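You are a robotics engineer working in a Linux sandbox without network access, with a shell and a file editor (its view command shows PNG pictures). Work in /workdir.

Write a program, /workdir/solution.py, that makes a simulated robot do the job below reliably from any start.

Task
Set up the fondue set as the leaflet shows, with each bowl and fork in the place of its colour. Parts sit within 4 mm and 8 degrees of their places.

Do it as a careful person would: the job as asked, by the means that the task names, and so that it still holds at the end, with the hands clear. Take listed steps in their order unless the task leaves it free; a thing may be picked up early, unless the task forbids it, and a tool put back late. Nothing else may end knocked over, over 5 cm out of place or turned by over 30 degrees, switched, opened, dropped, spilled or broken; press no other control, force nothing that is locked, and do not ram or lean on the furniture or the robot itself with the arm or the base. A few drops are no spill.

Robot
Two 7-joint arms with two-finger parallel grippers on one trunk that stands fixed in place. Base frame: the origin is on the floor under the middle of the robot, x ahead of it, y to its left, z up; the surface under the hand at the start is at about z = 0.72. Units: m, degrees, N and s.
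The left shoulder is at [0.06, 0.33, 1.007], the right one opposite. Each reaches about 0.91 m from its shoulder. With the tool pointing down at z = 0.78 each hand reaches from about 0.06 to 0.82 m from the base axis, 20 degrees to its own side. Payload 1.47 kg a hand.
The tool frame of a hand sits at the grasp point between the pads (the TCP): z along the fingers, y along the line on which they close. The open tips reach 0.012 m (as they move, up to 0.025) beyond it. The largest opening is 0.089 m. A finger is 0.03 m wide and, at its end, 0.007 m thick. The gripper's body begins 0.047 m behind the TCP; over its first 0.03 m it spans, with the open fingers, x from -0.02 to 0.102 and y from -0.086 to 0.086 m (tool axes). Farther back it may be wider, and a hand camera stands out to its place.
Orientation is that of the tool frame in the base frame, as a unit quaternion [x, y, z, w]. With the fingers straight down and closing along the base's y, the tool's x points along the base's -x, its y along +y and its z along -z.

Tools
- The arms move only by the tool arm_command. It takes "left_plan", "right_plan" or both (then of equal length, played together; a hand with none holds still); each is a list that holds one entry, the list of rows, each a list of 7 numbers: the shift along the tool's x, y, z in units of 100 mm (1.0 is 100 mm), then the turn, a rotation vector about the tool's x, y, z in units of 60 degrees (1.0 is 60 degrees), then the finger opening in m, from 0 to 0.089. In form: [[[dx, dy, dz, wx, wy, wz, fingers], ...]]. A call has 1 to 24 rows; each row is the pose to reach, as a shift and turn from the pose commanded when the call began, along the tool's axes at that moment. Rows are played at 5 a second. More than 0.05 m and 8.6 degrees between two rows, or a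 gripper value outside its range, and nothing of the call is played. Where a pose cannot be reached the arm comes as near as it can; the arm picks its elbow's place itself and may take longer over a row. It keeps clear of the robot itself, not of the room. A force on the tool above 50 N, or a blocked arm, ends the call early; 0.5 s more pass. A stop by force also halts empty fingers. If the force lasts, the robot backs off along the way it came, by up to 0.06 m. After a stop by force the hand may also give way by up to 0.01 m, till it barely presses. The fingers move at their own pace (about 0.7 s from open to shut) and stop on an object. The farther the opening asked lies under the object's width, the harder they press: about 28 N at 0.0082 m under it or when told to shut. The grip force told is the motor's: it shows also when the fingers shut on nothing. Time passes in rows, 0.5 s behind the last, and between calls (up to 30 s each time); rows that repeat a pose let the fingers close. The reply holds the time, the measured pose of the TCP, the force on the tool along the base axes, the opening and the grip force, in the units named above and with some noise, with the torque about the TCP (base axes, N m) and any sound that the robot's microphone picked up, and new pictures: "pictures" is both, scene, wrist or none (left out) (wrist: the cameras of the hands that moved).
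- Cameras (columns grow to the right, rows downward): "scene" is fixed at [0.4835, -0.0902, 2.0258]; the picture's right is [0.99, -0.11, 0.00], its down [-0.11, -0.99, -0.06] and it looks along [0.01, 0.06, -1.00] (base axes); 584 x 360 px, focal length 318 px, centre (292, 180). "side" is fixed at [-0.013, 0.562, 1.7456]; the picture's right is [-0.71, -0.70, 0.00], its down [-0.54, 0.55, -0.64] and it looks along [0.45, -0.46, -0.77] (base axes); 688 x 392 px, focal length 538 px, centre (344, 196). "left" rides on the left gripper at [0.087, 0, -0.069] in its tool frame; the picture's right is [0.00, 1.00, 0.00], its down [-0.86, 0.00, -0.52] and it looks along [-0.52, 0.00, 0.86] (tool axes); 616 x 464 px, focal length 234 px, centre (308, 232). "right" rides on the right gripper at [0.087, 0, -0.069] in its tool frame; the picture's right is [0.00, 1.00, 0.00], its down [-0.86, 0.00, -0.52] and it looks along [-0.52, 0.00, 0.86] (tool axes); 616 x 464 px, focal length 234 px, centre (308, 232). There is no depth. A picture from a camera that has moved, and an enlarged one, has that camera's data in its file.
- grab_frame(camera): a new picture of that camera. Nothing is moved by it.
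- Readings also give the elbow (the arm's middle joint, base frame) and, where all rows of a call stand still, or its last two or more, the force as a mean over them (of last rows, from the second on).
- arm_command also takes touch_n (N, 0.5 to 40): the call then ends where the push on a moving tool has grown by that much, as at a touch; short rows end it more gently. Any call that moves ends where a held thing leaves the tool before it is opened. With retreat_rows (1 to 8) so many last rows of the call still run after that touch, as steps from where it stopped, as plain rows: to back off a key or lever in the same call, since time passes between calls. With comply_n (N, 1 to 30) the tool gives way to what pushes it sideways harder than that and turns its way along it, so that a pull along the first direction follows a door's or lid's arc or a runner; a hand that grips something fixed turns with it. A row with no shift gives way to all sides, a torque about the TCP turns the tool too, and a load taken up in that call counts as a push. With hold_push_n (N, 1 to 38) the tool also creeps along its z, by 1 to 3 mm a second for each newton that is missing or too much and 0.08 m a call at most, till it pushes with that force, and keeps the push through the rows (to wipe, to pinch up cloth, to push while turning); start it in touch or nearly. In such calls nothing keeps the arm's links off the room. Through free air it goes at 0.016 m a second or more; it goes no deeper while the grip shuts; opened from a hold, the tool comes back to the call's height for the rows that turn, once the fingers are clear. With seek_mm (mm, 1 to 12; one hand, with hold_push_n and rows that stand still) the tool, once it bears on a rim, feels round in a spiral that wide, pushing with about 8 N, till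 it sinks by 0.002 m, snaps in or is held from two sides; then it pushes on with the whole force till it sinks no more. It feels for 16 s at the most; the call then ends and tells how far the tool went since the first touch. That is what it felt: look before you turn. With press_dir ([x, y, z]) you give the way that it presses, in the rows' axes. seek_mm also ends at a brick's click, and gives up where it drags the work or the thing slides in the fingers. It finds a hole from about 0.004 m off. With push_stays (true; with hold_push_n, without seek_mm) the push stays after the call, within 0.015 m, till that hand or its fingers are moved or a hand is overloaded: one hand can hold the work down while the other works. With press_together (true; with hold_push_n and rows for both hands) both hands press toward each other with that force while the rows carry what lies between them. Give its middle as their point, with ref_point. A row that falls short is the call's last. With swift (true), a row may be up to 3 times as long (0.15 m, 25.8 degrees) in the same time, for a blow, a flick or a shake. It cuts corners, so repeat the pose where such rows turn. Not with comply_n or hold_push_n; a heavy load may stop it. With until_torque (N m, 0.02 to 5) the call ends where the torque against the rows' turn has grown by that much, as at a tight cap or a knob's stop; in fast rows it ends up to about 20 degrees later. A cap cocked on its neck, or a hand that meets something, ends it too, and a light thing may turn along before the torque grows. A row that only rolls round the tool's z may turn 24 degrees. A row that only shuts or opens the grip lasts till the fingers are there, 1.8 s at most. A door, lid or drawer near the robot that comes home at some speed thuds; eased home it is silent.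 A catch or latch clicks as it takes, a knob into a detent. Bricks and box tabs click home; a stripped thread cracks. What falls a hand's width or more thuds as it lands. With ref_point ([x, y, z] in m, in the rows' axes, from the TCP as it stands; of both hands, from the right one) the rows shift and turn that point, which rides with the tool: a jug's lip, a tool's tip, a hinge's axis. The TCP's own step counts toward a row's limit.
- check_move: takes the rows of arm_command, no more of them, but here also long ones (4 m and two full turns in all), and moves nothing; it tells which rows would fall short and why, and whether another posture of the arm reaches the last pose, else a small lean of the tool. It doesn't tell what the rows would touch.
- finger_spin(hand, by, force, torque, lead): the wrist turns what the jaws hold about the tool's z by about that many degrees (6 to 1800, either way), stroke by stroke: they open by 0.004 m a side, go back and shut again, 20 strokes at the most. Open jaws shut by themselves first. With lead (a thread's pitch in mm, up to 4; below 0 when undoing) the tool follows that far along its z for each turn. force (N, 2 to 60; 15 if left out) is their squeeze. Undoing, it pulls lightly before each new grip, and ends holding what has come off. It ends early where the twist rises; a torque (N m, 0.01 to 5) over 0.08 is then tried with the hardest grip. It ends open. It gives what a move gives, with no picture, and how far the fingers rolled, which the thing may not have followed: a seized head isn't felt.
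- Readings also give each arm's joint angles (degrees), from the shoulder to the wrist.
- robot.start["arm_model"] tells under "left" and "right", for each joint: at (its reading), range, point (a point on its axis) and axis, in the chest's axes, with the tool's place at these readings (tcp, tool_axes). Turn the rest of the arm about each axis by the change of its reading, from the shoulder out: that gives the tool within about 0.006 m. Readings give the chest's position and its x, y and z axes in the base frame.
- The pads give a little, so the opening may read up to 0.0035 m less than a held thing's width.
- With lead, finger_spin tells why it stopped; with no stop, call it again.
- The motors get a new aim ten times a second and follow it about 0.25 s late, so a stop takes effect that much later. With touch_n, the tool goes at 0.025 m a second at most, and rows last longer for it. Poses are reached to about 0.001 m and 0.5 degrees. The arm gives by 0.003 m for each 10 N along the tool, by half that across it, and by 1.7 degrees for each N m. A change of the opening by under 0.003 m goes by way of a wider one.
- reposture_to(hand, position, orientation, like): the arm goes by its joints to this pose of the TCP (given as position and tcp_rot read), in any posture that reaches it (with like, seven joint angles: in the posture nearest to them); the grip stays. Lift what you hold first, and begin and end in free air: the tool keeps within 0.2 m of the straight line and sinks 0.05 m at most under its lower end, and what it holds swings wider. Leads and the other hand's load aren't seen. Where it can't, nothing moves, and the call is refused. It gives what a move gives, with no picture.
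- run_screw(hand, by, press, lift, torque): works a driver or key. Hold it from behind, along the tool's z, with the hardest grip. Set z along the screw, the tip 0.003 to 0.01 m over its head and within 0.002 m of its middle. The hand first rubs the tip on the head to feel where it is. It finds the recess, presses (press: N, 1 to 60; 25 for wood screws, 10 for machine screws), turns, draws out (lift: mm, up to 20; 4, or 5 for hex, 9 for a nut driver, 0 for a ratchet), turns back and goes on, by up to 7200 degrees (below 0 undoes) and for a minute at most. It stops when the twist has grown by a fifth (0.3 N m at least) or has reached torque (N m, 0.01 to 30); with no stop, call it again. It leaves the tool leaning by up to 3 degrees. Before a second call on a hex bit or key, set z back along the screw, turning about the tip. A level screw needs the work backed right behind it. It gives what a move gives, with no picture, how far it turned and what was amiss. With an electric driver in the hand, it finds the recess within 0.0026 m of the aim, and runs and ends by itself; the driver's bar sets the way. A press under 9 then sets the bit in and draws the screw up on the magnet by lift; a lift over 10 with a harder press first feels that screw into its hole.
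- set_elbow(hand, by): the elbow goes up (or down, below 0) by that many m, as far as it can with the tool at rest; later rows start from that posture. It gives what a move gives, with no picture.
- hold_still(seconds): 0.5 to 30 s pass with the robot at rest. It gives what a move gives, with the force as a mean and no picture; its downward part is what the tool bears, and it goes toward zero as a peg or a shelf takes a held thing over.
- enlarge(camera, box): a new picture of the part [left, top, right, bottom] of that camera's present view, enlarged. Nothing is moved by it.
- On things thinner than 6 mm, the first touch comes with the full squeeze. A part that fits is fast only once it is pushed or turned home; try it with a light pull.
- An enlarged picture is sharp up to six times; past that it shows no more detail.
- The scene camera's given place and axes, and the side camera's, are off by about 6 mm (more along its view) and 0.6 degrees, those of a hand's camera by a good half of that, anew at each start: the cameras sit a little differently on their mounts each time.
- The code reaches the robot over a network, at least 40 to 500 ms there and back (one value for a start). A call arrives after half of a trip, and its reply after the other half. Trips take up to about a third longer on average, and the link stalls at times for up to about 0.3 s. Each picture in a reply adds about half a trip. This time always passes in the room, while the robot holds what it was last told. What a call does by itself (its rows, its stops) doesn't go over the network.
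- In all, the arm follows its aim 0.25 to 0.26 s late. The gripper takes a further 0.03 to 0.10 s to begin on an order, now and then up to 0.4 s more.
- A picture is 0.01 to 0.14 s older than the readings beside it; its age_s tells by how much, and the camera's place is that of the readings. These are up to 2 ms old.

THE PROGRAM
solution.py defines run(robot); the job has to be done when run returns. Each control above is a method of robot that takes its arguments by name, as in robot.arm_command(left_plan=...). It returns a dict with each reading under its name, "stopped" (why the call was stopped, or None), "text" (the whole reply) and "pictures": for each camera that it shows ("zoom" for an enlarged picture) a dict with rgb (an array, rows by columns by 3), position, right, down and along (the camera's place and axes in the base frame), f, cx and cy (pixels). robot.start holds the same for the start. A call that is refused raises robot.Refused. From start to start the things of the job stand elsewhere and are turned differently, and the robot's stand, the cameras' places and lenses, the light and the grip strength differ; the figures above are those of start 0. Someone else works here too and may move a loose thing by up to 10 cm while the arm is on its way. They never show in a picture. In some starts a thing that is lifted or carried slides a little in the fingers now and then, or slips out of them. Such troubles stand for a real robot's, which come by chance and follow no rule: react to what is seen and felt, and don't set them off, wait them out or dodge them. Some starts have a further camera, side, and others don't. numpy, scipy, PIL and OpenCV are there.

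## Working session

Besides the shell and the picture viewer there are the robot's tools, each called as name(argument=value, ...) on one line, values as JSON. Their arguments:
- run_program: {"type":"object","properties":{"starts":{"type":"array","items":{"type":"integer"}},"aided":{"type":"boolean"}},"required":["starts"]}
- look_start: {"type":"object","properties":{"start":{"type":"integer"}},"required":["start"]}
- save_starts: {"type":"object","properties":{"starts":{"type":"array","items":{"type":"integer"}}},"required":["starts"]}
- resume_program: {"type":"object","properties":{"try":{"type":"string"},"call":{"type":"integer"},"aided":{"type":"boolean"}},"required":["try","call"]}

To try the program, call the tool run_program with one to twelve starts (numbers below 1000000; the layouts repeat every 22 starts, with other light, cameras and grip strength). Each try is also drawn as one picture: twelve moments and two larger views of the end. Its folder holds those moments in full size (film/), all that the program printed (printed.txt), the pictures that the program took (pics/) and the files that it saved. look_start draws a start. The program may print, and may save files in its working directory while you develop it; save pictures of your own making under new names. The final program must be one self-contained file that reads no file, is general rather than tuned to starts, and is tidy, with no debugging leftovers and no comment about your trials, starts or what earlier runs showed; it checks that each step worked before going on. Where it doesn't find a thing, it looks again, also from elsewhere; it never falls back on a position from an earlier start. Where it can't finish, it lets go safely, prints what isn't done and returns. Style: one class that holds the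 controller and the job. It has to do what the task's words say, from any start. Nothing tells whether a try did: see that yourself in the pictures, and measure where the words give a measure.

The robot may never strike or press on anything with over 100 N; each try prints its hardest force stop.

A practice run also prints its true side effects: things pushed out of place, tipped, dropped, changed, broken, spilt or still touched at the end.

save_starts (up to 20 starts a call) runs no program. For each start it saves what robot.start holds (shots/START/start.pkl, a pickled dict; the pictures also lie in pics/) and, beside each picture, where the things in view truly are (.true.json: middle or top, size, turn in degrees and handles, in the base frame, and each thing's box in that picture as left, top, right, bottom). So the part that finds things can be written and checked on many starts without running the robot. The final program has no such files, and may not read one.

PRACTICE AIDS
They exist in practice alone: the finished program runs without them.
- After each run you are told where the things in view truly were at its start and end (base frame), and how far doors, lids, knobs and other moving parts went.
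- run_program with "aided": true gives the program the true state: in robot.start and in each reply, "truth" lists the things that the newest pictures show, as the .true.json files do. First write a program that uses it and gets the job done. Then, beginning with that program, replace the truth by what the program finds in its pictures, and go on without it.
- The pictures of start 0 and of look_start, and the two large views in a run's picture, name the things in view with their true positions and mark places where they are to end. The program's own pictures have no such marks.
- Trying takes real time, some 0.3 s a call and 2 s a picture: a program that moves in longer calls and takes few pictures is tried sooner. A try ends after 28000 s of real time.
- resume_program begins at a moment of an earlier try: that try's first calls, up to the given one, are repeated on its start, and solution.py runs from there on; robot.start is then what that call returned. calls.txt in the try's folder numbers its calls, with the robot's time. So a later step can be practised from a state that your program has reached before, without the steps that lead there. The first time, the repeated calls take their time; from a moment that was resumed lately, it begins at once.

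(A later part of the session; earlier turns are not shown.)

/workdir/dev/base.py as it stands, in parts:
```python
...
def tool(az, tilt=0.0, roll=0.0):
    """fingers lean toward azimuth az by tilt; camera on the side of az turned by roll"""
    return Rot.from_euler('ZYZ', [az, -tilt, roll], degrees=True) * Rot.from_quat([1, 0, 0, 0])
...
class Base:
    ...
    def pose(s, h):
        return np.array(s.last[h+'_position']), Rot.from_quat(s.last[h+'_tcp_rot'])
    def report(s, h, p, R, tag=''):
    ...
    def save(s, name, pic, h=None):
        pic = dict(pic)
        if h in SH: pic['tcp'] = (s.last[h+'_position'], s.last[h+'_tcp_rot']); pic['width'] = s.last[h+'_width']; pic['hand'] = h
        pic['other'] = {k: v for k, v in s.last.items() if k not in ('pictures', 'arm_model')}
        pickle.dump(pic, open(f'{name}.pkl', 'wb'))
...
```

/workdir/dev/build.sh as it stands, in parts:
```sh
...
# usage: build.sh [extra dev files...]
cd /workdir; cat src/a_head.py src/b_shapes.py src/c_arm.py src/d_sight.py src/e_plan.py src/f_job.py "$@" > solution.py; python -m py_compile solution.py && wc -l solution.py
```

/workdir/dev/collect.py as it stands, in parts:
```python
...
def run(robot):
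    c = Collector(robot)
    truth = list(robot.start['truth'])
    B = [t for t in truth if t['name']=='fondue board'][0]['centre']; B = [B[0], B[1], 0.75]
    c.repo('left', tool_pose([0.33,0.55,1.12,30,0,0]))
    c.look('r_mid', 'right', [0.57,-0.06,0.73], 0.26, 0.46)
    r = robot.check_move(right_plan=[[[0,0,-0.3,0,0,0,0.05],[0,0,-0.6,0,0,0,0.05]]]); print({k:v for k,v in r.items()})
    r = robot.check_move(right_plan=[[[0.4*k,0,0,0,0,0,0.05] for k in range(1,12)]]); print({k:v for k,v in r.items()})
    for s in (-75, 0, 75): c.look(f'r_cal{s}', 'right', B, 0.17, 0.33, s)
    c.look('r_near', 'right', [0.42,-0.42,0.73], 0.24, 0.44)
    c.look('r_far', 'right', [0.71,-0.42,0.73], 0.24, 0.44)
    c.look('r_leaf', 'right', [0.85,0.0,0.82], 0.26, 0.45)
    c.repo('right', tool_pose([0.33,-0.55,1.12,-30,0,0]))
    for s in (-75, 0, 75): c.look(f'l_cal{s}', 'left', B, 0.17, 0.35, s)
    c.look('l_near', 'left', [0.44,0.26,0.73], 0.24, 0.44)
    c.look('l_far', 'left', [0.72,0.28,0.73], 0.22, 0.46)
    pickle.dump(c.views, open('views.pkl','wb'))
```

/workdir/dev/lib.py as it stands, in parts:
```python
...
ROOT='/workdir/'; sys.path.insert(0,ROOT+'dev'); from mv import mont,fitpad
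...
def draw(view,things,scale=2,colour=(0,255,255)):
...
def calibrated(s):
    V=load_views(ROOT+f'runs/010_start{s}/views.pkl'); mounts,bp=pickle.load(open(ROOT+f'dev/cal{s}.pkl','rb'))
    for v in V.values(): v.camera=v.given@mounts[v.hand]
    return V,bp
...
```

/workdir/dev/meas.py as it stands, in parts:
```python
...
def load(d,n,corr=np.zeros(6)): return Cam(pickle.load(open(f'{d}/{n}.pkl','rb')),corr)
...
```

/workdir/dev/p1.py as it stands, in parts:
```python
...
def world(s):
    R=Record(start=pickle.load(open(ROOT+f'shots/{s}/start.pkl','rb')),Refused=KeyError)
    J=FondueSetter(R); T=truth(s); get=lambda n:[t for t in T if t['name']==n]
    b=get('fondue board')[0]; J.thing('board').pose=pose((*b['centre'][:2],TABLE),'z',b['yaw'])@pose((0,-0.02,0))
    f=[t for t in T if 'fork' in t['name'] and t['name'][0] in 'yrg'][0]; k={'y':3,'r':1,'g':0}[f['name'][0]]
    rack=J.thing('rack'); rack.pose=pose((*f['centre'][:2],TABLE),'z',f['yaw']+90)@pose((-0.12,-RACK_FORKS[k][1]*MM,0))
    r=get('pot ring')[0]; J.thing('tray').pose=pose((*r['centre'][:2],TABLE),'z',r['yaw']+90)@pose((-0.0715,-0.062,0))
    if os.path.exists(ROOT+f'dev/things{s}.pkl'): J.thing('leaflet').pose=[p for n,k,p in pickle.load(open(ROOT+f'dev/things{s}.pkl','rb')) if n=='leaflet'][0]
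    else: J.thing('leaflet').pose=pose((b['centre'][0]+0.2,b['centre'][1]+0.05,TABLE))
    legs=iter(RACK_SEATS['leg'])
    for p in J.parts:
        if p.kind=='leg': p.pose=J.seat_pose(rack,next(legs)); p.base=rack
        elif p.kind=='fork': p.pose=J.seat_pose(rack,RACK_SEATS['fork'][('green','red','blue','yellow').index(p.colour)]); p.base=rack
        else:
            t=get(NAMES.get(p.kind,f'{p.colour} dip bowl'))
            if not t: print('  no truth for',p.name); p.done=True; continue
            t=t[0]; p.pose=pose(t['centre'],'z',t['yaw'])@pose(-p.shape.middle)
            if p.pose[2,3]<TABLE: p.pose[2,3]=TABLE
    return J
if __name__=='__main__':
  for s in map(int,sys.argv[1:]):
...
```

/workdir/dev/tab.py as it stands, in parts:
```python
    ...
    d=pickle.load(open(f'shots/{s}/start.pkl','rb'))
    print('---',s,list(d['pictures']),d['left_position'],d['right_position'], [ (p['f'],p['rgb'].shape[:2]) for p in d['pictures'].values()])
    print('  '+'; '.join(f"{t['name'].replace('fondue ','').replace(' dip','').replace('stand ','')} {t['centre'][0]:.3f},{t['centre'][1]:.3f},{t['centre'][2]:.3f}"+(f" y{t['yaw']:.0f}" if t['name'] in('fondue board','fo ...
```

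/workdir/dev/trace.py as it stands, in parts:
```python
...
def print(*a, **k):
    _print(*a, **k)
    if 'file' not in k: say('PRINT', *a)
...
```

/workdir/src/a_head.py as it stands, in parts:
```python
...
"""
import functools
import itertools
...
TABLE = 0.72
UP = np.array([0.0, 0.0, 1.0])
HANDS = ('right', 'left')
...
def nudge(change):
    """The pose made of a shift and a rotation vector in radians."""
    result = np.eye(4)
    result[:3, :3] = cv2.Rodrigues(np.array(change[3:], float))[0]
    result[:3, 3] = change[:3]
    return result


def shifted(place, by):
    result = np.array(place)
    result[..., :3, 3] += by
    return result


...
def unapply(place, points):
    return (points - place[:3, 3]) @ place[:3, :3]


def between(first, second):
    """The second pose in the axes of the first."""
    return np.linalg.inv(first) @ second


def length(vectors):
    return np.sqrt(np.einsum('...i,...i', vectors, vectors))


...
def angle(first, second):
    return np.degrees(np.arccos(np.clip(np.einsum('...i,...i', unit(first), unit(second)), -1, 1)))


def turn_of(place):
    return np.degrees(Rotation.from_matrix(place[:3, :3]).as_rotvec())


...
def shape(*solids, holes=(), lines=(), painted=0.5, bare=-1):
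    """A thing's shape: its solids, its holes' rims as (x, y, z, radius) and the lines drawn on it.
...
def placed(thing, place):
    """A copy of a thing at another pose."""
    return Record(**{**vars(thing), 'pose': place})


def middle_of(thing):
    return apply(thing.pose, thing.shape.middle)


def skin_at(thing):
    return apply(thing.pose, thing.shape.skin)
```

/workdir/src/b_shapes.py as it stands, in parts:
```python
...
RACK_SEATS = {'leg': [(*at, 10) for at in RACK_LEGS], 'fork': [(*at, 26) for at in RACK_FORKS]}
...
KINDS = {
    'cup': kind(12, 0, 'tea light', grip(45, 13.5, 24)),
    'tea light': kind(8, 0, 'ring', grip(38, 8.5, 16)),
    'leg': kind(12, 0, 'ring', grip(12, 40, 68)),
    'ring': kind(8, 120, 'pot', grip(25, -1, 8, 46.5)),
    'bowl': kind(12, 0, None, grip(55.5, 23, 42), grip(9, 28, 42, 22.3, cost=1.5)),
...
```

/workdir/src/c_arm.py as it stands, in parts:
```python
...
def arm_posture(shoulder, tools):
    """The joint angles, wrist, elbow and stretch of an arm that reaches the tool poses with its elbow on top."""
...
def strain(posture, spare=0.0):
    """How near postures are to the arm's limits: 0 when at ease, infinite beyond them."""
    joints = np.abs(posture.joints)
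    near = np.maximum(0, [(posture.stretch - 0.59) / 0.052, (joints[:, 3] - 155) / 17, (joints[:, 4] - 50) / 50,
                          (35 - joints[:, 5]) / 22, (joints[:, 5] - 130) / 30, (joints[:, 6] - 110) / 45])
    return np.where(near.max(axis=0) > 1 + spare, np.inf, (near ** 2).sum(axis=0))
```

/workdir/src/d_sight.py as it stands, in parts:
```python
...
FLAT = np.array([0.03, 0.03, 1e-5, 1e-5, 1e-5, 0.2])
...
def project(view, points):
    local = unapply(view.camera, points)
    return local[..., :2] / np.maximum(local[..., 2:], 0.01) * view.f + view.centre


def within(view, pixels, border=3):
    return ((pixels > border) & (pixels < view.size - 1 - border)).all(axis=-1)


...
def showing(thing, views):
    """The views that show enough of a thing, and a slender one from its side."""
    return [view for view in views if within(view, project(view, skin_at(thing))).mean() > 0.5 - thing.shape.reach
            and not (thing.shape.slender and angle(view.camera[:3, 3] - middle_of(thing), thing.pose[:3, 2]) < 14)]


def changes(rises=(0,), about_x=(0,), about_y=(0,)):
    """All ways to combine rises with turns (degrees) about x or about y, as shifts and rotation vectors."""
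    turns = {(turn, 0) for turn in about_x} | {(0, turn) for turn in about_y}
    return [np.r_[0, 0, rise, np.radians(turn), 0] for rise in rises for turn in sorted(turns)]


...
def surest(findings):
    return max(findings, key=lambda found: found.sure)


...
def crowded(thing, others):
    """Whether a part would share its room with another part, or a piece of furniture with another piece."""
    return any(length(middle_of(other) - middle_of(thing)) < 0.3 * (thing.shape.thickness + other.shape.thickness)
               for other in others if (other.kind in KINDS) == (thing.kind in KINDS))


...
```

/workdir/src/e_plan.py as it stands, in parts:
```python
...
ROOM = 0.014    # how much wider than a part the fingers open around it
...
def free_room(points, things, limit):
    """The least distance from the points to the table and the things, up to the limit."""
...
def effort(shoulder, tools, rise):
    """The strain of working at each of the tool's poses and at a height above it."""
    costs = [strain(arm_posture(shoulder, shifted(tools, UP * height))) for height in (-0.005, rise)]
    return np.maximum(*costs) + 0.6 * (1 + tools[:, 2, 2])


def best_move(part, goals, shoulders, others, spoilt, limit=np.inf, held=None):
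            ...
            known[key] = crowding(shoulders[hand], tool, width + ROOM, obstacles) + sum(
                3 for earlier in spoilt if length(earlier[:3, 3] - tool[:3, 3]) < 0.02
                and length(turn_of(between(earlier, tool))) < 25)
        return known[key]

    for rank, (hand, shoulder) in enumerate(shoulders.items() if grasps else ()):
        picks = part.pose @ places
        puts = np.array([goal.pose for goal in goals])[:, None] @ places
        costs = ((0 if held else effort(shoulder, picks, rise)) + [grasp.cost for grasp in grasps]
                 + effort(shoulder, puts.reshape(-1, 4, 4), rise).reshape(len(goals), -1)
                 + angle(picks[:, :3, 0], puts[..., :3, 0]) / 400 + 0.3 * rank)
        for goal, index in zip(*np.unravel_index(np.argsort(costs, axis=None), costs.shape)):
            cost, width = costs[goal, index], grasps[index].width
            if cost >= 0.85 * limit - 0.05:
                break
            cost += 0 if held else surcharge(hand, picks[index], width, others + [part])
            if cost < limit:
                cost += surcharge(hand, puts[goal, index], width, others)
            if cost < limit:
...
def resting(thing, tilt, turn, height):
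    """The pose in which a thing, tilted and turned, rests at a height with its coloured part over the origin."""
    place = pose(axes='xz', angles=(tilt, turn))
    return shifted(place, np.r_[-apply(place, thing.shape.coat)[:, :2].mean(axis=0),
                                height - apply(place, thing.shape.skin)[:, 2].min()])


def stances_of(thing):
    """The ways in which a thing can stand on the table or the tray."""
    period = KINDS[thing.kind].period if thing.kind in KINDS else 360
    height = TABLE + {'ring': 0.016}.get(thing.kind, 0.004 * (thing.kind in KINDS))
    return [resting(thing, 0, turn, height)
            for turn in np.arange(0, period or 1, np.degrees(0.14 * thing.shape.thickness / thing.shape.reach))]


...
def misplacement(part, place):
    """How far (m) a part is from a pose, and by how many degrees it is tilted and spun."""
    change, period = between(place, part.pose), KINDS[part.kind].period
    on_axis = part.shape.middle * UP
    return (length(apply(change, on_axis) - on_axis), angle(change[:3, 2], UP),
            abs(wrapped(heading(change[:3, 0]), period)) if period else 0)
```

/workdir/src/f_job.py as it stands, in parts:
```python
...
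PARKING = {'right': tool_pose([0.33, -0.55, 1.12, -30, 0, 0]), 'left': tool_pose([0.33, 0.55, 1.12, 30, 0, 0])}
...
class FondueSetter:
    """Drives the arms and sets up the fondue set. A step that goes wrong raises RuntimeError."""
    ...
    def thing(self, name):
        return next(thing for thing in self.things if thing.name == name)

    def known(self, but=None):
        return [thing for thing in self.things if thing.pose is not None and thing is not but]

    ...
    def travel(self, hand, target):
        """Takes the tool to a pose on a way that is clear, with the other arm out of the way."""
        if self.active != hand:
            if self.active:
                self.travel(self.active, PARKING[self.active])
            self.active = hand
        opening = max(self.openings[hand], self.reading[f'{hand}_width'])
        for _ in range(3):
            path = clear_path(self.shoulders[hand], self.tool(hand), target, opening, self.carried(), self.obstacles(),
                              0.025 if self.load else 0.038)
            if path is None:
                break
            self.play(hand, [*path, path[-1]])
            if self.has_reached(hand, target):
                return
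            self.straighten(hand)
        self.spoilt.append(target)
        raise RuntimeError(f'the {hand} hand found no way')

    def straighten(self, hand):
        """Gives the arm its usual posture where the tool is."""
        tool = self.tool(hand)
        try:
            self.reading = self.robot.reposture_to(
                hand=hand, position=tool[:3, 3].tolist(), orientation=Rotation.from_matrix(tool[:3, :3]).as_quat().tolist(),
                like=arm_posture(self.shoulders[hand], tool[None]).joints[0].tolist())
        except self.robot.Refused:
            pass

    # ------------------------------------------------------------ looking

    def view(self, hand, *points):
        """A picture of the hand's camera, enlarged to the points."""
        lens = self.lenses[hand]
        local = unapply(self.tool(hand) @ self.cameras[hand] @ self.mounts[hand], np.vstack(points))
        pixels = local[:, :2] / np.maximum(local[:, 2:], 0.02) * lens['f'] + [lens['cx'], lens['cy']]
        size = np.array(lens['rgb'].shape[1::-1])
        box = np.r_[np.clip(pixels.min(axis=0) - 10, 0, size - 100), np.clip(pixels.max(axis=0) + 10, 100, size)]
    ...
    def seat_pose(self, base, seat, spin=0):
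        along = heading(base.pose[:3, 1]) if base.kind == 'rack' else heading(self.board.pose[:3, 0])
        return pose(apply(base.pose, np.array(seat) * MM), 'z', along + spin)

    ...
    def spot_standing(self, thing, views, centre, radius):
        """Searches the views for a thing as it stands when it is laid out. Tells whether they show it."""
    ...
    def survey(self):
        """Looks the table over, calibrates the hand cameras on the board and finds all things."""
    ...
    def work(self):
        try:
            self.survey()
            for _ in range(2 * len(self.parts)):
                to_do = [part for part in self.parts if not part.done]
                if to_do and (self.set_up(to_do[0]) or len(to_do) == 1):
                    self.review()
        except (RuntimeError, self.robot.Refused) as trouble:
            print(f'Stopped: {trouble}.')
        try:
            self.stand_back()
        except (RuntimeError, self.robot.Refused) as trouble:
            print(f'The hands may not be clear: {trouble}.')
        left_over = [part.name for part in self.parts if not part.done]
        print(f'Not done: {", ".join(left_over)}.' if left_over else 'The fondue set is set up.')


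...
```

```bash
cd /workdir; cat > dev/mock.py <<'E'
# usage: mock.py [-d p] layouts...  -- runs the job's logic against a kinematic stand-in with true perception; -d: chance of a drop per carrying call
src=open('/workdir/dev/p1.py').read(); exec(src[:src.index("if __name__")])
import traceback
class Refused(Exception): pass
class Mock:
    Refused=Refused
    def __init__(m,s,drop,seed):
        m.W=world(s); m.start=pickle.load(open(ROOT+f'shots/{s}/start.pkl','rb')); m.rng=np.random.default_rng(seed); m.drop=drop
        m.T={h:m.W.tool(h) for h in HANDS}; m.w={h:0.089 for h in HANDS}; m.held=None; m.rows=0; m.calls=0; m.pics=0; m.events=[]
    def reading(m,stopped=None):
        r={'stopped':stopped}
        for h in HANDS: r[h+'_position']=m.T[h][:3,3].copy(); r[h+'_tcp_rot']=Rotation.from_matrix(m.T[h][:3,:3]).as_quat(); r[h+'_width']=m.w[h]
        return r
    def support(m,p):
        for base,seat in [(m.W.thing(o.carrier),o.seat) for o in m.W.parts if o.kind==p.kind]+[(m.W.thing('rack'),s) for s in RACK_SEATS.get(p.kind,())]:
            at=m.W.seat_pose(base,seat)[:3,3]
            if base.pose is not None and length((at-p.pose[:3,3])[:2])<0.003 and p.pose[2,2]>0.99 and abs(p.pose[2,3]-at[2])<0.1 and (base.kind not in KINDS or base.pose[2,3]>0.728): return p.pose[2,3]-at[2]
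        if p.kind=='ring': return skin_at(p)[:,2].min()-TABLE if length(p.pose[:2,3]-m.W.thing('tray').pose[:2,3])>0.14 else skin_at(p)[:,2].min()-TABLE-0.008
        low=skin_at(p)[:,2].min(); c=middle_of(p); floor=TABLE
        for n in ('tray','rack','board'):
            t=m.W.thing(n); s=t.shape.solids[0]
            if (np.abs(unapply(t.pose@s.place,c))[:2]<s.half[:2]).all(): floor=TABLE+2*s.half[2]
        return low-floor
    def arm_command(m,pictures=None,touch_n=None,**k):
        h='right' if 'right_plan' in k else 'left'; rows=np.array(k[h+'_plan'][0]); json.dumps(k); assert 1<=len(rows)<=24; m.calls+=1
        T0=m.T[h]; P=[T0@nudge(np.r_[r[:3]*0.1,np.radians(r[3:6]*60)]) for r in rows]
        for a,b in zip([T0]+P,P):
            d=between(a,b); assert length(d[:3,3])<=0.05 and length(turn_of(d))<=8.6,(length(d[:3,3]),length(turn_of(d)))
        for T,r in zip(P,rows):
            m.rows+=1; down=T[2,3]<m.T[h][2,3]-1e-5; m.T[h]=T; assert 0<=r[6]<=0.089
            if m.held and m.held[0]==h:
                _,p,g=m.held; p.pose=T@g
                if r[6]>m.w[h]: m.held=None; m.w[h]=r[6]; p.pose=shifted(p.pose,-UP*m.support(p))
                elif touch_n and down and (gap:=m.support(p))<0: m.T[h]=shifted(T,-gap*UP); p.pose=m.T[h]@g; return m.reading('touch')
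            elif r[6]==0 and m.w[h]>0:
                near=[(length(skin_at(p)-T[:3,3]).min(),i) for i,p in enumerate(m.W.parts) if p.pose is not None]
                p=m.job.parts[0]; best=None
                for d,i in sorted(near)[:3]:
                    p=m.W.parts[i]; L=unapply(T,skin_at(p)); L=L[(np.abs(L[:,0])<0.017)&(np.abs(L[:,1])<m.w[h]/2)&(L[:,2]<0.025)&(L[:,2]>-0.02)]
                    if len(L):
                        w=min((g.width for g in KINDS[p.kind].grips),key=lambda w:abs(w+ROOM-m.w[h]))
                        if abs(w+ROOM-m.w[h])<0.002: best=p,w; break
                if best: m.held=(h,best[0],between(T,best[0].pose)); m.w[h]=best[1]
                else: m.w[h]=0
            else: m.w[h]=r[6]
        if m.held and len(rows)>6 and not touch_n and m.rng.random()<m.drop:
            _,p,g=m.held; m.held=None; m.w[h]=0; tilt=90 if p.shape.slender else m.rng.choice([0,0,0,110,180]) if p.kind=='bowl' else 0
            for _ in range(100):
                p.pose=shifted(resting(p,tilt,m.rng.uniform(0,360),TABLE),np.r_[m.T[h][:2,3]+m.rng.normal(size=2)*0.06,0]); p.pose=shifted(p.pose,-UP*m.support(p))
                if free_room(skin_at(p)+0.004*UP,m.W.known(p),0.01)>0.002: break
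            print('   DROP',p.name,tilt,middle_of(p).round(3)); return m.reading('left the tool')
        return m.reading()
    def enlarge(m,camera,box):
        json.dumps(box); m.pics+=1; C=m.T[camera]@m.W.cameras[camera]; L=m.start['pictures'][camera]; assert box[2]>box[0] and box[3]>box[1]
        k=min(616/(box[2]-box[0]),464/(box[3]-box[1]))/4
        return {'pictures':{'zoom':dict(rgb=np.zeros((116,154,3),np.uint8),position=C[:3,3],right=C[:3,0],down=C[:3,1],along=C[:3,2],f=L['f']*k,cx=77+(L['cx']-(box[0]+box[2])/2)*k,cy=58+(L['cy']-(box[1]+box[3])/2)*k)}}
    def reposture_to(m,**k): return m.reading()
def trues(thing,views): return [t for t in M.W.things if t.name==thing.name and t.pose is not None and any(within(v,project(v,middle_of(t))) for v in views)]
def refine(thing,views,others,play,starts=changes(),reach=0.008,frame=None):
    found=placed(thing,thing.pose); found.sure=0.1
    for t in trues(thing,views):
        if length(middle_of(t)-middle_of(thing))<reach+0.004 and angle(t.pose[:3,2],thing.pose[:3,2])<30: found.pose,found.sure=t.pose.copy(),0.8
    return found
def locate(thing,views,others,stances,centre,radius):
    out=[Record(**{**vars(thing),'pose':t.pose.copy(),'sure':0.8}) for t in trues(thing,views) if length((middle_of(t)-centre)[:2])<radius]
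    return [f for f in out if not crowded(f,others)]
def fit(*a,**k): pass
def certainty(*a): return 0.8
args=sys.argv[1:]; drop=0
if args[0]=='-d': drop=float(args[1]); args=args[2:]
for s in map(int,args):
    t0=time.time(); M=Mock(s%22,drop,s); J=M.job=FondueSetter(M); print('start',s)
    try: J.work()
    except Exception: print(traceback.format_exc()[-900:])
    bad=[p.name for p in M.W.parts if p.kind!='leg' and (misplacement(p,M.W.seat_pose(M.W.thing(p.carrier),p.seat))>np.array([0.004,8,8])).any()]
    print(f'   {M.calls} calls {M.rows/5+M.calls*0.9+M.pics*0.5:.0f}s sim {M.pics} pics, cpu {time.time()-t0:.0f}s, wrong: {bad}',flush=True)
E
export OMP_NUM_THREADS=1 OPENBLAS_NUM_THREADS=1; (timeout 500 python dev/mock.py 0 4 > /tmp/a.txt 2>&1 & timeout 500 python dev/mock.py 12 19 > /tmp/b.txt 2>&1; wait); cut -c1-200 /tmp/a.txt /tmp/b.txt | uniq -c | head -70
```

```text
      1 start 0
      1 Setback: the board is not where it was.
      1 Traceback (most recent call last):
      1   File "/workdir/dev/mock.py", line 73, in <module>
      1     try: J.work()
      1          ~~~~~~^^
      1   File "f_job", line 514, in work
      1   File "f_job", line 470, in set_up
      1   File "f_job", line 322, in plan
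      1   File "e_plan", line 111, in best_move
      1 TypeError: unsupported operand type(s) for +: 'int' and 'list'
      1 
      1    102 calls 319s sim 36 pics, cpu 4s, wrong: ['blue bowl', 'green bowl', 'yellow bowl', 'red bowl', 'blue fork', 'green fork', 'yellow fork', 'red fork', 'pot', 'lid']
      1 start 4
      1 Setback: the board is not where it was.
      1 Traceback (most recent call last):
      1   File "/workdir/dev/mock.py", line 73, in <module>
      1     try: J.work()
      1          ~~~~~~^^
      1   File "f_job", line 514, in work
      1   File "f_job", line 470, in set_up
      1   File "f_job", line 322, in plan
      1   File "e_plan", line 111, in best_move
      1 TypeError: unsupported operand type(s) for +: 'int' and 'list'
      1 
      1    97 calls 298s sim 36 pics, cpu 3s, wrong: ['blue bowl', 'green bowl', 'yellow bowl', 'red bowl', 'blue fork', 'green fork', 'yellow fork', 'red fork', 'pot', 'lid']
      1 start 12
      1 Setback: the board is not where it was.
      1 Traceback (most recent call last):
      1   File "/workdir/dev/mock.py", line 73, in <module>
      1     try: J.work()
      1          ~~~~~~^^
      1   File "f_job", line 514, in work
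      1   File "f_job", line 470, in set_up
      1   File "f_job", line 322, in plan
      1   File "e_plan", line 111, in best_move
      1 TypeError: unsupported operand type(s) for +: 'int' and 'list'
      1 
      1    100 calls 315s sim 36 pics, cpu 3s, wrong: ['blue bowl', 'green bowl', 'yellow bowl', 'red bowl', 'blue fork', 'green fork', 'yellow fork', 'red fork', 'pot', 'lid']
      1 start 19
      1 Setback: the board is not where it was.
      1 Traceback (most recent call last):
      1   File "/workdir/dev/mock.py", line 73, in <module>
      1     try: J.work()
      1          ~~~~~~^^
      1   File "f_job", line 514, in work
      1   File "f_job", line 470, in set_up
      1   File "f_job", line 322, in plan
      1   File "e_plan", line 111, in best_move
      1 TypeError: unsupported operand type(s) for +: 'int' and 'list'
      1 
      1    94 calls 288s sim 36 pics, cpu 2s, wrong: ['blue bowl', 'green bowl', 'yellow bowl', 'red bowl', 'blue fork', 'green fork', 'yellow fork', 'red fork', 'pot', 'lid']
```

```bash
cd /workdir; python - <<'E'
s=open('src/e_plan.py').read()
s=s.replace("""        costs = ((0 if held else effort(shoulder, picks, rise)) + [grasp.cost for grasp in grasps]
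                 + effort(shoulder, puts.reshape(-1, 4, 4), rise).reshape(len(goals), -1)
""","""        costs = (effort(shoulder, puts.reshape(-1, 4, 4), rise).reshape(len(goals), -1)
                 + (0 if held else effort(shoulder, picks, rise)) + [grasp.cost for grasp in grasps]
""")
open('src/e_plan.py','w').write(s)
s=open('dev/mock.py').read()
s=s.replace("any(within(v,project(v,middle_of(t))) for v in views)","any(within(v,project(v,skin_at(t))).mean()>(0.5 if t.kind in KINDS else 0.02) for v in views)")
open('dev/mock.py','w').write(s)
E
cat > dev/mk.sh <<'E'
#!/bin/bash
# usage: mk.sh "args for core 1" "args for core 2"
cd /workdir; export OMP_NUM_THREADS=1 OPENBLAS_NUM_THREADS=1
(timeout 560 python dev/mock.py $1 > /tmp/a.txt 2>&1 & timeout 560 python dev/mock.py $2 > /tmp/b.txt 2>&1; wait); cut -c1-200 /tmp/a.txt /tmp/b.txt | uniq -c | sed 's/^ *1 //' | head -${3:-60}
E
chmod +x dev/mk.sh; dev/mk.sh "0 4 21" "12 19"
```

```text
start 0
The fondue set is set up.
   216 calls 650s sim 64 pics, cpu 7s, wrong: []
start 4
The fondue set is set up.
   235 calls 689s sim 70 pics, cpu 11s, wrong: []
start 21
Stopped: the left hand found no way.
The hands may not be clear: the left hand found no way.
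Not done: cup, tea light, leg, leg, leg, ring, blue bowl, green bowl, yellow bowl, red bowl, blue fork, green fork, yellow fork, red fork, pot, lid.
   6 calls 25s sim 4 pics, cpu 1s, wrong: ['cup', 'tea light', 'ring', 'blue bowl', 'green bowl', 'yellow bowl', 'red bowl', 'blue fork', 'green fork', 'yellow fork', 'red fork', 'pot', 'lid']
start 12
     14 Setback: the left hand found no way.
Stopped: the yellow bowl could not be set in its place.
Not done: yellow bowl, red bowl, blue fork, green fork, yellow fork, red fork, pot, lid.
   115 calls 352s sim 38 pics, cpu 108s, wrong: ['yellow bowl', 'red bowl', 'blue fork', 'green fork', 'yellow fork', 'red fork', 'pot', 'lid']
start 19
     14 Setback: no hand can bring the red bowl to its place.
Stopped: the red bowl could not be set in its place.
Not done: red bowl, blue fork, green fork, yellow fork, red fork, pot, lid.
   119 calls 348s sim 41 pics, cpu 58s, wrong: ['red bowl', 'blue fork', 'green fork', 'yellow fork', 'red fork', 'pot', 'lid']
```

```bash
cd /workdir; export OMP_NUM_THREADS=1 OPENBLAS_NUM_THREADS=1; cat > /tmp/t.py <<'E'
exec(open('/workdir/dev/lib.py').read())
for s in range(0,40):
    R=Record(start=pickle.load(open(ROOT+f'shots/{s}/start.pkl','rb')),Refused=KeyError); J=FondueSetter(R)
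    o=[]
    for h in HANDS:
        P=arm_posture(J.shoulders[h],J.tool(h)[None]); q=np.array(R.start[h+'_joint angles'])
        o.append(f"{h[0]} {J.tool(h)[:3,3].round(2)} j7 {q[6]:.0f}/{P.joints[0,6]:.0f} j1 {q[0]:.0f} strain {strain(P)[0]:.1f}")
    if s<22 or 'inf' in str(o): print(s,*o)
E
python /tmp/t.py | sed 's/  */ /g'
```

```text
0 r [ 0.44 -0.14 1.02] j7 -148/-153 j1 60 strain 0.9 l [0.32 0.64 1.11] j7 134/130 j1 -31 strain 0.2
1 r [ 0.42 -0.2 1.04] j7 -138/-160 j1 81 strain inf l [0.35 0.18 1.1 ] j7 -143/-153 j1 52 strain 0.9
2 r [ 0.38 -0.09 1.11] j7 -141/-143 j1 47 strain 0.5 l [0.41 0.22 1.03] j7 -135/-163 j1 82 strain inf
3 r [ 0.37 -0.12 1.07] j7 -140/-146 j1 58 strain 0.7 l [0.38 0.27 1.11] j7 -134/-169 j1 84 strain inf
4 r [ 0.38 -0.1 1.07] j7 -142/-144 j1 48 strain 0.6 l [0.42 0.18 1.07] j7 -149/-158 j1 58 strain inf
5 r [ 0.38 -0.1 1.12] j7 -142/-145 j1 47 strain 0.6 l [0.4 0.24 1.06] j7 -135/-165 j1 82 strain inf
6 r [ 0.37 -0.12 1.08] j7 -140/-146 j1 54 strain 0.6 l [0.4 0.23 1.06] j7 -135/-163 j1 82 strain inf
7 r [ 0.39 -0.03 1.07] j7 -138/-138 j1 36 strain 0.4 l [0.41 0.35 1.04] j7 160/177 j1 -47 strain inf
8 r [ 0.42 -0.19 1.04] j7 -138/-159 j1 82 strain inf l [0.45 0.25 1.05] j7 -152/-169 j1 71 strain inf
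9 r [ 0.39 -0.06 1.07] j7 -141/-140 j1 35 strain 0.5 l [0.47 0.34 1.03] j7 -162/179 j1 67 strain inf
10 r [ 0.38 -0.1 1.13] j7 -143/-144 j1 42 strain 0.6 l [0.42 0.32 1.04] j7 -153/-178 j1 64 strain inf
11 r [ 0.46 -0.06 1.03] j7 -145/-145 j1 31 strain 0.6 l [0.4 0.24 1.11] j7 -144/-165 j1 69 strain inf
12 r [ 0.53 -0.08 1.02] j7 -149/-153 j1 6 strain 0.9 l [0.41 0.21 1.07] j7 -140/-161 j1 79 strain inf
13 r [ 0.37 -0.13 1.13] j7 -139/-147 j1 61 strain 0.7 l [0.41 0.21 1.08] j7 -156/-161 j1 38 strain inf
14 r [ 0.39 -0.06 1.09] j7 -141/-141 j1 38 strain 0.5 l [0.47 0.31 1.02] j7 -166/-177 j1 51 strain inf
15 r [ 0.38 -0.07 1.1 ] j7 -141/-142 j1 40 strain 0.5 l [0.35 0.3 1.1 ] j7 -149/-174 j1 56 strain inf
16 r [ 0.43 -0.16 1.05] j7 -139/-156 j1 85 strain inf l [0.37 0.13 1.12] j7 -139/-148 j1 60 strain 0.7
17 r [ 0.39 -0.04 1.09] j7 -139/-139 j1 36 strain 0.4 l [0.38 0.27 1.08] j7 -144/-169 j1 65 strain inf
18 r [ 0.39 -0.03 1.06] j7 -138/-138 j1 39 strain 0.4 l [0.35 0.3 1.12] j7 -152/-174 j1 52 strain inf
19 r [ 0.45 -0.09 1.05] j7 -149/-149 j1 27 strain 0.7 l [0.35 0.17 1.11] j7 -139/-152 j1 61 strain 0.9
20 r [ 0.37 -0.14 1.09] j7 -139/-148 j1 59 strain 0.7 l [0.38 0.27 1.13] j7 -152/-169 j1 52 strain inf
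21 r [ 0.46 -0. 1.06] j7 -140/-141 j1 29 strain 0.5 l [0.37 0.28 1.12] j7 -151/-170 j1 54 strain inf
23 r [ 0.42 -0.2 1.06] j7 -139/-160 j1 81 strain inf l [0.36 0.16 1.1 ] j7 -139/-150 j1 61 strain 0.8
24 r [ 0.44 -0.13 1.02] j7 -148/-153 j1 58 strain 0.9 l [0.39 0.24 1.09] j7 -139/-165 j1 77 strain inf
25 r [ 0.38 -0.08 1.13] j7 -142/-142 j1 41 strain 0.5 l [0.39 0.24 1.11] j7 -135/-165 j1 85 strain inf
26 r [ 0.45 -0.12 1.04] j7 -150/-151 j1 37 strain 0.8 l [0.43 0.18 1.05] j7 -148/-158 j1 60 strain inf
27 r [ 0.38 -0.1 1.09] j7 -140/-144 j1 53 strain 0.6 l [0.39 0.24 1.1 ] j7 -139/-165 j1 77 strain inf
28 r [ 0.45 -0.1 1.03] j7 -150/-150 j1 30 strain 0.8 l [0.38 0.27 1.11] j7 -133/-169 j1 83 strain inf
29 r [ 0.46 -0.08 1.03] j7 -147/-147 j1 29 strain 0.7 l [0.43 0.32 1.03] j7 159/-178 j1 -57 strain inf
30 r [ 0.45 -0.13 1.04] j7 -150/-152 j1 46 strain 0.9 l [0.4 0.23 1.09] j7 -135/-164 j1 84 strain inf
31 r [ 0.39 -0.06 1.05] j7 -140/-140 j1 37 strain 0.4 l [0.42 0.33 1.08] j7 -145/-180 j1 78 strain inf
32 r [ 0.39 -0.05 1.09] j7 -140/-140 j1 36 strain 0.4 l [0.38 0.26 1.09] j7 -138/-168 j1 77 strain inf
33 r [ 0.46 -0.07 1.04] j7 -147/-147 j1 29 strain 0.7 l [0.51 0.42 1.04] j7 155/169 j1 -92 strain inf
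34 r [ 0.37 -0.12 1.08] j7 -139/-146 j1 58 strain 0.6 l [0.41 0.22 1.1 ] j7 -136/-162 j1 85 strain inf
37 r [ 0.48 -0.11 1.05] j7 -152/-152 j1 24 strain 0.9 l [0.4 0.24 1.1 ] j7 -135/-164 j1 84 strain inf
38 r [ 0.36 -0.15 1.1 ] j7 -140/-149 j1 58 strain 0.8 l [0.41 0.22 1.09] j7 -156/-162 j1 37 strain inf
39 r [ 0.38 -0.09 1.12] j7 -142/-143 j1 44 strain 0.5 l [0.4 0.33 1.05] j7 -143/179 j1 74 strain inf
```

```bash
cd /workdir; cat dev/collect.py | cut -c1-220; grep -n "def go\b\|def go(\|def goto\|reposture" dev/base.py /tmp/src_v1/f_job.py | cut -c1-220; head -12 runs/010_start7/calls.txt | cut -c1-200; head -20 runs/010_start7/printed.txt | cut -c1-200
```

```text
import pickle
class Collector:
    def __init__(self, robot):
        self.robot = robot; self.reading = dict(robot.start)
        self.shoulder = {h: np.array(robot.start['arm_model'][h]['point'][0]) + robot.start['chest position'] for h in HANDS}
        self.views = []
        self.mount = {}
        for h in HANDS:
            p = robot.start['pictures'][h]; C = np.eye(4); C[:3,:3] = np.array([p['right'],p['down'],p['along']]).T; C[:3,3] = p['position']
            self.mount[h] = between(self.tool(h), C)
    def tool(self, h):
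        T = np.eye(4); T[:3,:3] = Rotation.from_quat(self.reading[h+'_tcp_rot']).as_matrix(); T[:3,3] = self.reading[h+'_position']; return T
    def repo(self, h, T):
        q = arm_posture(self.shoulder[h], T[None]).joints[0]
        self.reading = self.robot.reposture_to(hand=h, position=T[:3,3].tolist(), orientation=Rotation.from_matrix(T[:3,:3]).as_quat().tolist(), like=q.tolist())
    def look(self, name, h, target, radius, dist, swing=0):
        target = np.array(target); az = heading(target-self.shoulder[h])
        c = np.array([[0,0,0,az+swing,l,0] for l in (0,10,20,30,40,50)], float); T = tool_pose(c)
        ray = np.array([-np.sin(np.radians(15)),0,np.cos(np.radians(15))])
        T[:,:3,3] = target - T[:,:3,:3] @ (ray*dist + self.mount[h][:3,3])
        cost = strain(arm_posture(self.shoulder[h], T)) + np.abs(c[:,4]-15)/30
        k = np.argmin(cost)
        if not np.isfinite(cost[k]): print('no view', name); return
        self.repo(h, T[k]); self.reading = self.robot.hold_still(seconds=0.5)
        P = unapply(self.tool(h) @ self.mount[h], circle(radius, target, 0.02)[0]); uv = P[:,:2]/P[:,2:]*233.5+[308,232]
        lo = np.maximum(uv.min(0), 0); hi = np.minimum(uv.max(0), [616,464])
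        p = self.robot.enlarge(camera=h, box=[int(v) for v in (*lo, *hi)])['pictures']['zoom']
        p.update(hand=h, name=name, mount=self.mount[h], width=self.reading[h+'_width']); self.views.append(p)
def run(robot):
    c = Collector(robot)
    truth = list(robot.start['truth'])
    B = [t for t in truth if t['name']=='fondue board'][0]['centre']; B = [B[0], B[1], 0.75]
    c.repo('left', tool_pose([0.33,0.55,1.12,30,0,0]))
    c.look('r_mid', 'right', [0.57,-0.06,0.73], 0.26, 0.46)
    r = robot.check_move(right_plan=[[[0,0,-0.3,0,0,0,0.05],[0,0,-0.6,0,0,0,0.05]]]); print({k:v for k,v in r.items()})
    r = robot.check_move(right_plan=[[[0.4*k,0,0,0,0,0,0.05] for k in range(1,12)]]); print({k:v for k,v in r.items()})
    for s in (-75, 0, 75): c.look(f'r_cal{s}', 'right', B, 0.17, 0.33, s)
    c.look('r_near', 'right', [0.42,-0.42,0.73], 0.24, 0.44)
    c.look('r_far', 'right', [0.71,-0.42,0.73], 0.24, 0.44)
    c.look('r_leaf', 'right', [0.85,0.0,0.82], 0.26, 0.45)
    c.repo('right', tool_pose([0.33,-0.55,1.12,-30,0,0]))
    for s in (-75, 0, 75): c.look(f'l_cal{s}', 'left', B, 0.17, 0.35, s)
    c.look('l_near', 'left', [0.44,0.26,0.73], 0.24, 0.44)
    c.look('l_far', 'left', [0.72,0.28,0.73], 0.22, 0.46)
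    pickle.dump(c.views, open('views.pkl','wb'))
dev/base.py:44:        s.last = s.r.reposture_to(hand=h, position=[float(v) for v in p], orientation=[float(v) for v in R.as_quat()], like=[float(v) for v in q])
/tmp/src_v1/f_job.py:99:            self.reading = self.robot.reposture_to(
1 4.2 s reposture_to
2 7.8 s reposture_to
3 9.2 s hold_still
4 9.5 s enlarge
5 10.0 s check_move
6 10.4 s check_move
7 13.3 s reposture_to
8 14.7 s hold_still
9 15.0 s enlarge
10 18.1 s reposture_to
11 19.5 s hold_still
12 19.8 s enlarge
{'stopped': None, 'text': 'every row is in reach', 'every row is in reach': '', 'truth': [{'name': 'fondue board', 'centre': [0.623, -0.027, 0.779], 'size': [0.3, 0.21, 0.118], 'yaw': -179.0, 'tilt': 
{'stopped': None, 'text': 'right hand would fall short: row 4, 5, 6, 7, 8, 9, 10, 11 (row 4: the arm is stretched; short by 0.038 m and 0.0 degrees; no clear posture reaches the last pose from here)',
```

```bash
cd /workdir; python - <<'E'
s=open('src/f_job.py').read()
a=s.index("    def straighten(self, hand):"); b=s.index("    # ------------------------------------------------------------ looking")
s=s[:a]+'''    def reposture(self, hand, tool):
        """Takes the arm by its joints into its usual posture for a pose of the tool."""
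        self.reading = self.robot.reposture_to(
            hand=hand, position=tool[:3, 3].tolist(), orientation=Rotation.from_matrix(tool[:3, :3]).as_quat().tolist(),
            like=arm_posture(self.shoulders[hand], tool[None]).joints[0].tolist())

'''+s[b:]
s=s.replace("""            self.straighten(hand)
""","""            with contextlib.suppress(self.robot.Refused):
                self.reposture(hand, self.tool(hand))
""")
s=s.replace("""        try:
            self.survey()
""","""        try:
            for hand in HANDS[::-1]:
                self.reposture(hand, PARKING[hand])
            self.survey()
""")
open('src/f_job.py','w').write(s)
s=open('src/a_head.py').read()
s=s.replace("import functools","import contextlib\nimport functools")
open('src/a_head.py','w').write(s)
s=open('dev/mock.py').read()
s=s.replace("    def reposture_to(m,**k): return m.reading()","""    def reposture_to(m,hand,position,orientation,like):
        m.T[hand]=shifted(np.eye(4),position); m.T[hand][:3,:3]=Rotation.from_quat(orientation).as_matrix(); return m.reading()""")
open('dev/mock.py','w').write(s)
E
cat > dev/sv.py <<'E'
# offline survey on the recorded views of run 010
src=open('/workdir/dev/p1.py').read(); exec(src[:src.index("if __name__")])
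for s in map(int,sys.argv[1:]):
    V,bp=calibrated(s); W=world(s); J=FondueSetter(W.robot); t0=time.process_time(); views=[V[k] for k in ('r_near','r_far','r_leaf','r_mid','l_near','l_far') if k in V]; out=[]
    J.spot_standing(J.board,views[3:5],(0.57,-0.05,TABLE),0.3)
    for t in [J.thing('rack')]+sorted(J.things,key=lambda t:-t.shape.reach):
        if t.pose is None: J.spot_standing(t,views,(0.6,-0.1,TABLE),0.65)
    for t in J.things:
        e=None if t.pose is None else min(length(middle_of(t)-middle_of(w)) for w in W.things if w.name==t.name and w.pose is not None)
        if e is None or e>0.004: out.append(f"{t.name}:{'MISSING' if e is None else round(e*1000)}")
    print(s,f'{time.process_time()-t0:.0f}s',*out,flush=True)
E
export OMP_NUM_THREADS=1 OPENBLAS_NUM_THREADS=1; (python dev/sv.py 0 1 2 3 4 > /tmp/a.txt 2>&1 & python dev/sv.py 5 6 7 8 9 10 > /tmp/b.txt 2>&1; wait); cat /tmp/a.txt /tmp/b.txt; dev/mk.sh "21" "13"
```

```text
0 57s leaflet:153 blue fork:MISSING yellow fork:MISSING
1 45s leaflet:289 tray:MISSING leg:4
2 44s leaflet:135 cup:10 blue fork:MISSING
3 44s leaflet:104 tray:MISSING yellow fork:MISSING
4 46s leaflet:87 tray:MISSING leg:4 blue fork:5 green fork:7 red fork:5 lid:4
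5 47s leaflet:157 yellow fork:MISSING pot:5
6 53s rack:MISSING leaflet:125 tray:MISSING leg:MISSING leg:MISSING leg:MISSING red bowl:7 blue fork:MISSING green fork:MISSING yellow fork:MISSING red fork:MISSING pot:4
7 43s leaflet:35 cup:220 blue fork:MISSING yellow fork:MISSING
8 40s leaflet:219 tray:MISSING cup:8 lid:4
9 46s rack:MISSING leaflet:10 leg:MISSING leg:MISSING leg:MISSING blue fork:MISSING green fork:MISSING yellow fork:MISSING red fork:MISSING pot:5
10 41s leaflet:140 cup:4
start 21
The fondue set is set up.
   204 calls 598s sim 64 pics, cpu 7s, wrong: []
start 13
The fondue set is set up.
   213 calls 627s sim 67 pics, cpu 7s, wrong: []
```

```bash
cd /workdir; cat > dev/sv2.py <<'E'
# furniture only, with pictures
src=open('/workdir/dev/p1.py').read(); exec(src[:src.index("if __name__")])
ims=[]
for s in map(int,sys.argv[2:]):
    V,bp=calibrated(s); W=world(s); J=FondueSetter(W.robot); views=[V[k] for k in ('r_near','r_far','r_leaf','r_mid','l_near','l_far') if k in V]; out=[]
    J.board.pose=W.board.pose
    for n in sys.argv[1].split(','):
        t=J.thing(n); t0=time.process_time(); F=locate(t,views,J.known(),stances_of(t),np.array((0.6,-0.1,TABLE)),0.65)
        w=W.thing(n); w2=refine(w,showing(w,views),J.known(),FLAT)
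        out.append(f"{n} {time.process_time()-t0:.0f}s true {w2.sure:.2f} found "+' '.join(f"{f.sure:.2f}@{length(middle_of(f)-middle_of(w))*1000:.0f}" for f in F))
        if F: t.pose=surest(F).pose
    print(s,*out,sep=' | ',flush=True)
    k={'leaflet':'r_leaf','rack':'l_near','tray':'r_far'}[n]; ims.append(draw(V[k],J.known(),1))
while len(ims)%3: ims.append(0*ims[0])
save(np.vstack([np.hstack(ims[i:i+3]) for i in range(0,len(ims),3)]),f'/tmp/{n}.png')
E
export OMP_NUM_THREADS=1 OPENBLAS_NUM_THREADS=1; (python dev/sv2.py leaflet 0 1 2 5 8 10 > /tmp/a.txt 2>&1 & python dev/sv2.py rack,tray 1 3 4 6 8 9 > /tmp/b.txt 2>&1; wait); cat /tmp/a.txt /tmp/b.txt
```

```text
0 | leaflet 2s true 0.63 found 0.83@153 0.19@122 0.20@110 0.13@110 0.28@136 0.20@132
1 | leaflet 2s true 0.43 found 0.24@107 0.20@153 0.17@210 0.22@220 0.17@79 0.52@289
2 | leaflet 2s true 0.66 found 0.22@241 0.53@125 0.21@192 0.59@135 0.28@303 0.17@116
5 | leaflet 2s true 0.60 found 0.13@119 0.28@118 0.46@157 0.21@100 0.11@126 0.18@61
8 | leaflet 2s true 0.49 found 0.50@167 0.10@176 0.52@219 0.21@196 0.43@325 0.26@414
10 | leaflet 2s true 0.65 found 0.57@140 0.12@244 0.18@110 0.23@261 0.10@263 0.28@266
1 | rack 7s true 0.66 found 0.66@1 0.34@475 0.20@446 0.24@473 0.26@492 0.22@503 | tray 6s true 0.50 found 0.27@561 0.31@554 0.24@538 0.32@469 0.23@566 0.31@413
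3 | rack 7s true 0.68 found 0.68@1 0.26@477 0.31@462 0.25@549 0.29@464 0.23@434 | tray 6s true 0.60 found 0.28@441 0.30@572 0.27@510 0.23@506 0.23@471 0.23@529
4 | rack 7s true 0.66 found 0.66@2 0.27@394 0.30@439 0.26@473 0.23@463 0.19@375 | tray 6s true 0.60 found 0.24@629 0.30@613 0.24@474 0.23@522 0.18@558 0.15@690
6 | rack 7s true 0.61 found 0.23@405 0.27@398 0.16@444 0.15@429 0.16@422 0.15@188 | tray 5s true 0.45 found 0.21@783 0.17@712 0.19@755 0.14@514 0.12@646 0.44@1
8 | rack 7s true 0.62 found 0.62@1 0.35@480 0.20@457 0.27@498 0.16@448 0.22@499 | tray 6s true 0.57 found 0.22@541 0.26@525 0.21@539 0.25@453 0.22@512 0.30@540
9 | rack 7s true 0.56 found 0.15@369 0.22@387 0.16@363 0.12@269 0.14@349 0.26@449 | tray 5s true 0.58 found 0.58@1 0.15@625 0.18@609 0.15@604
```

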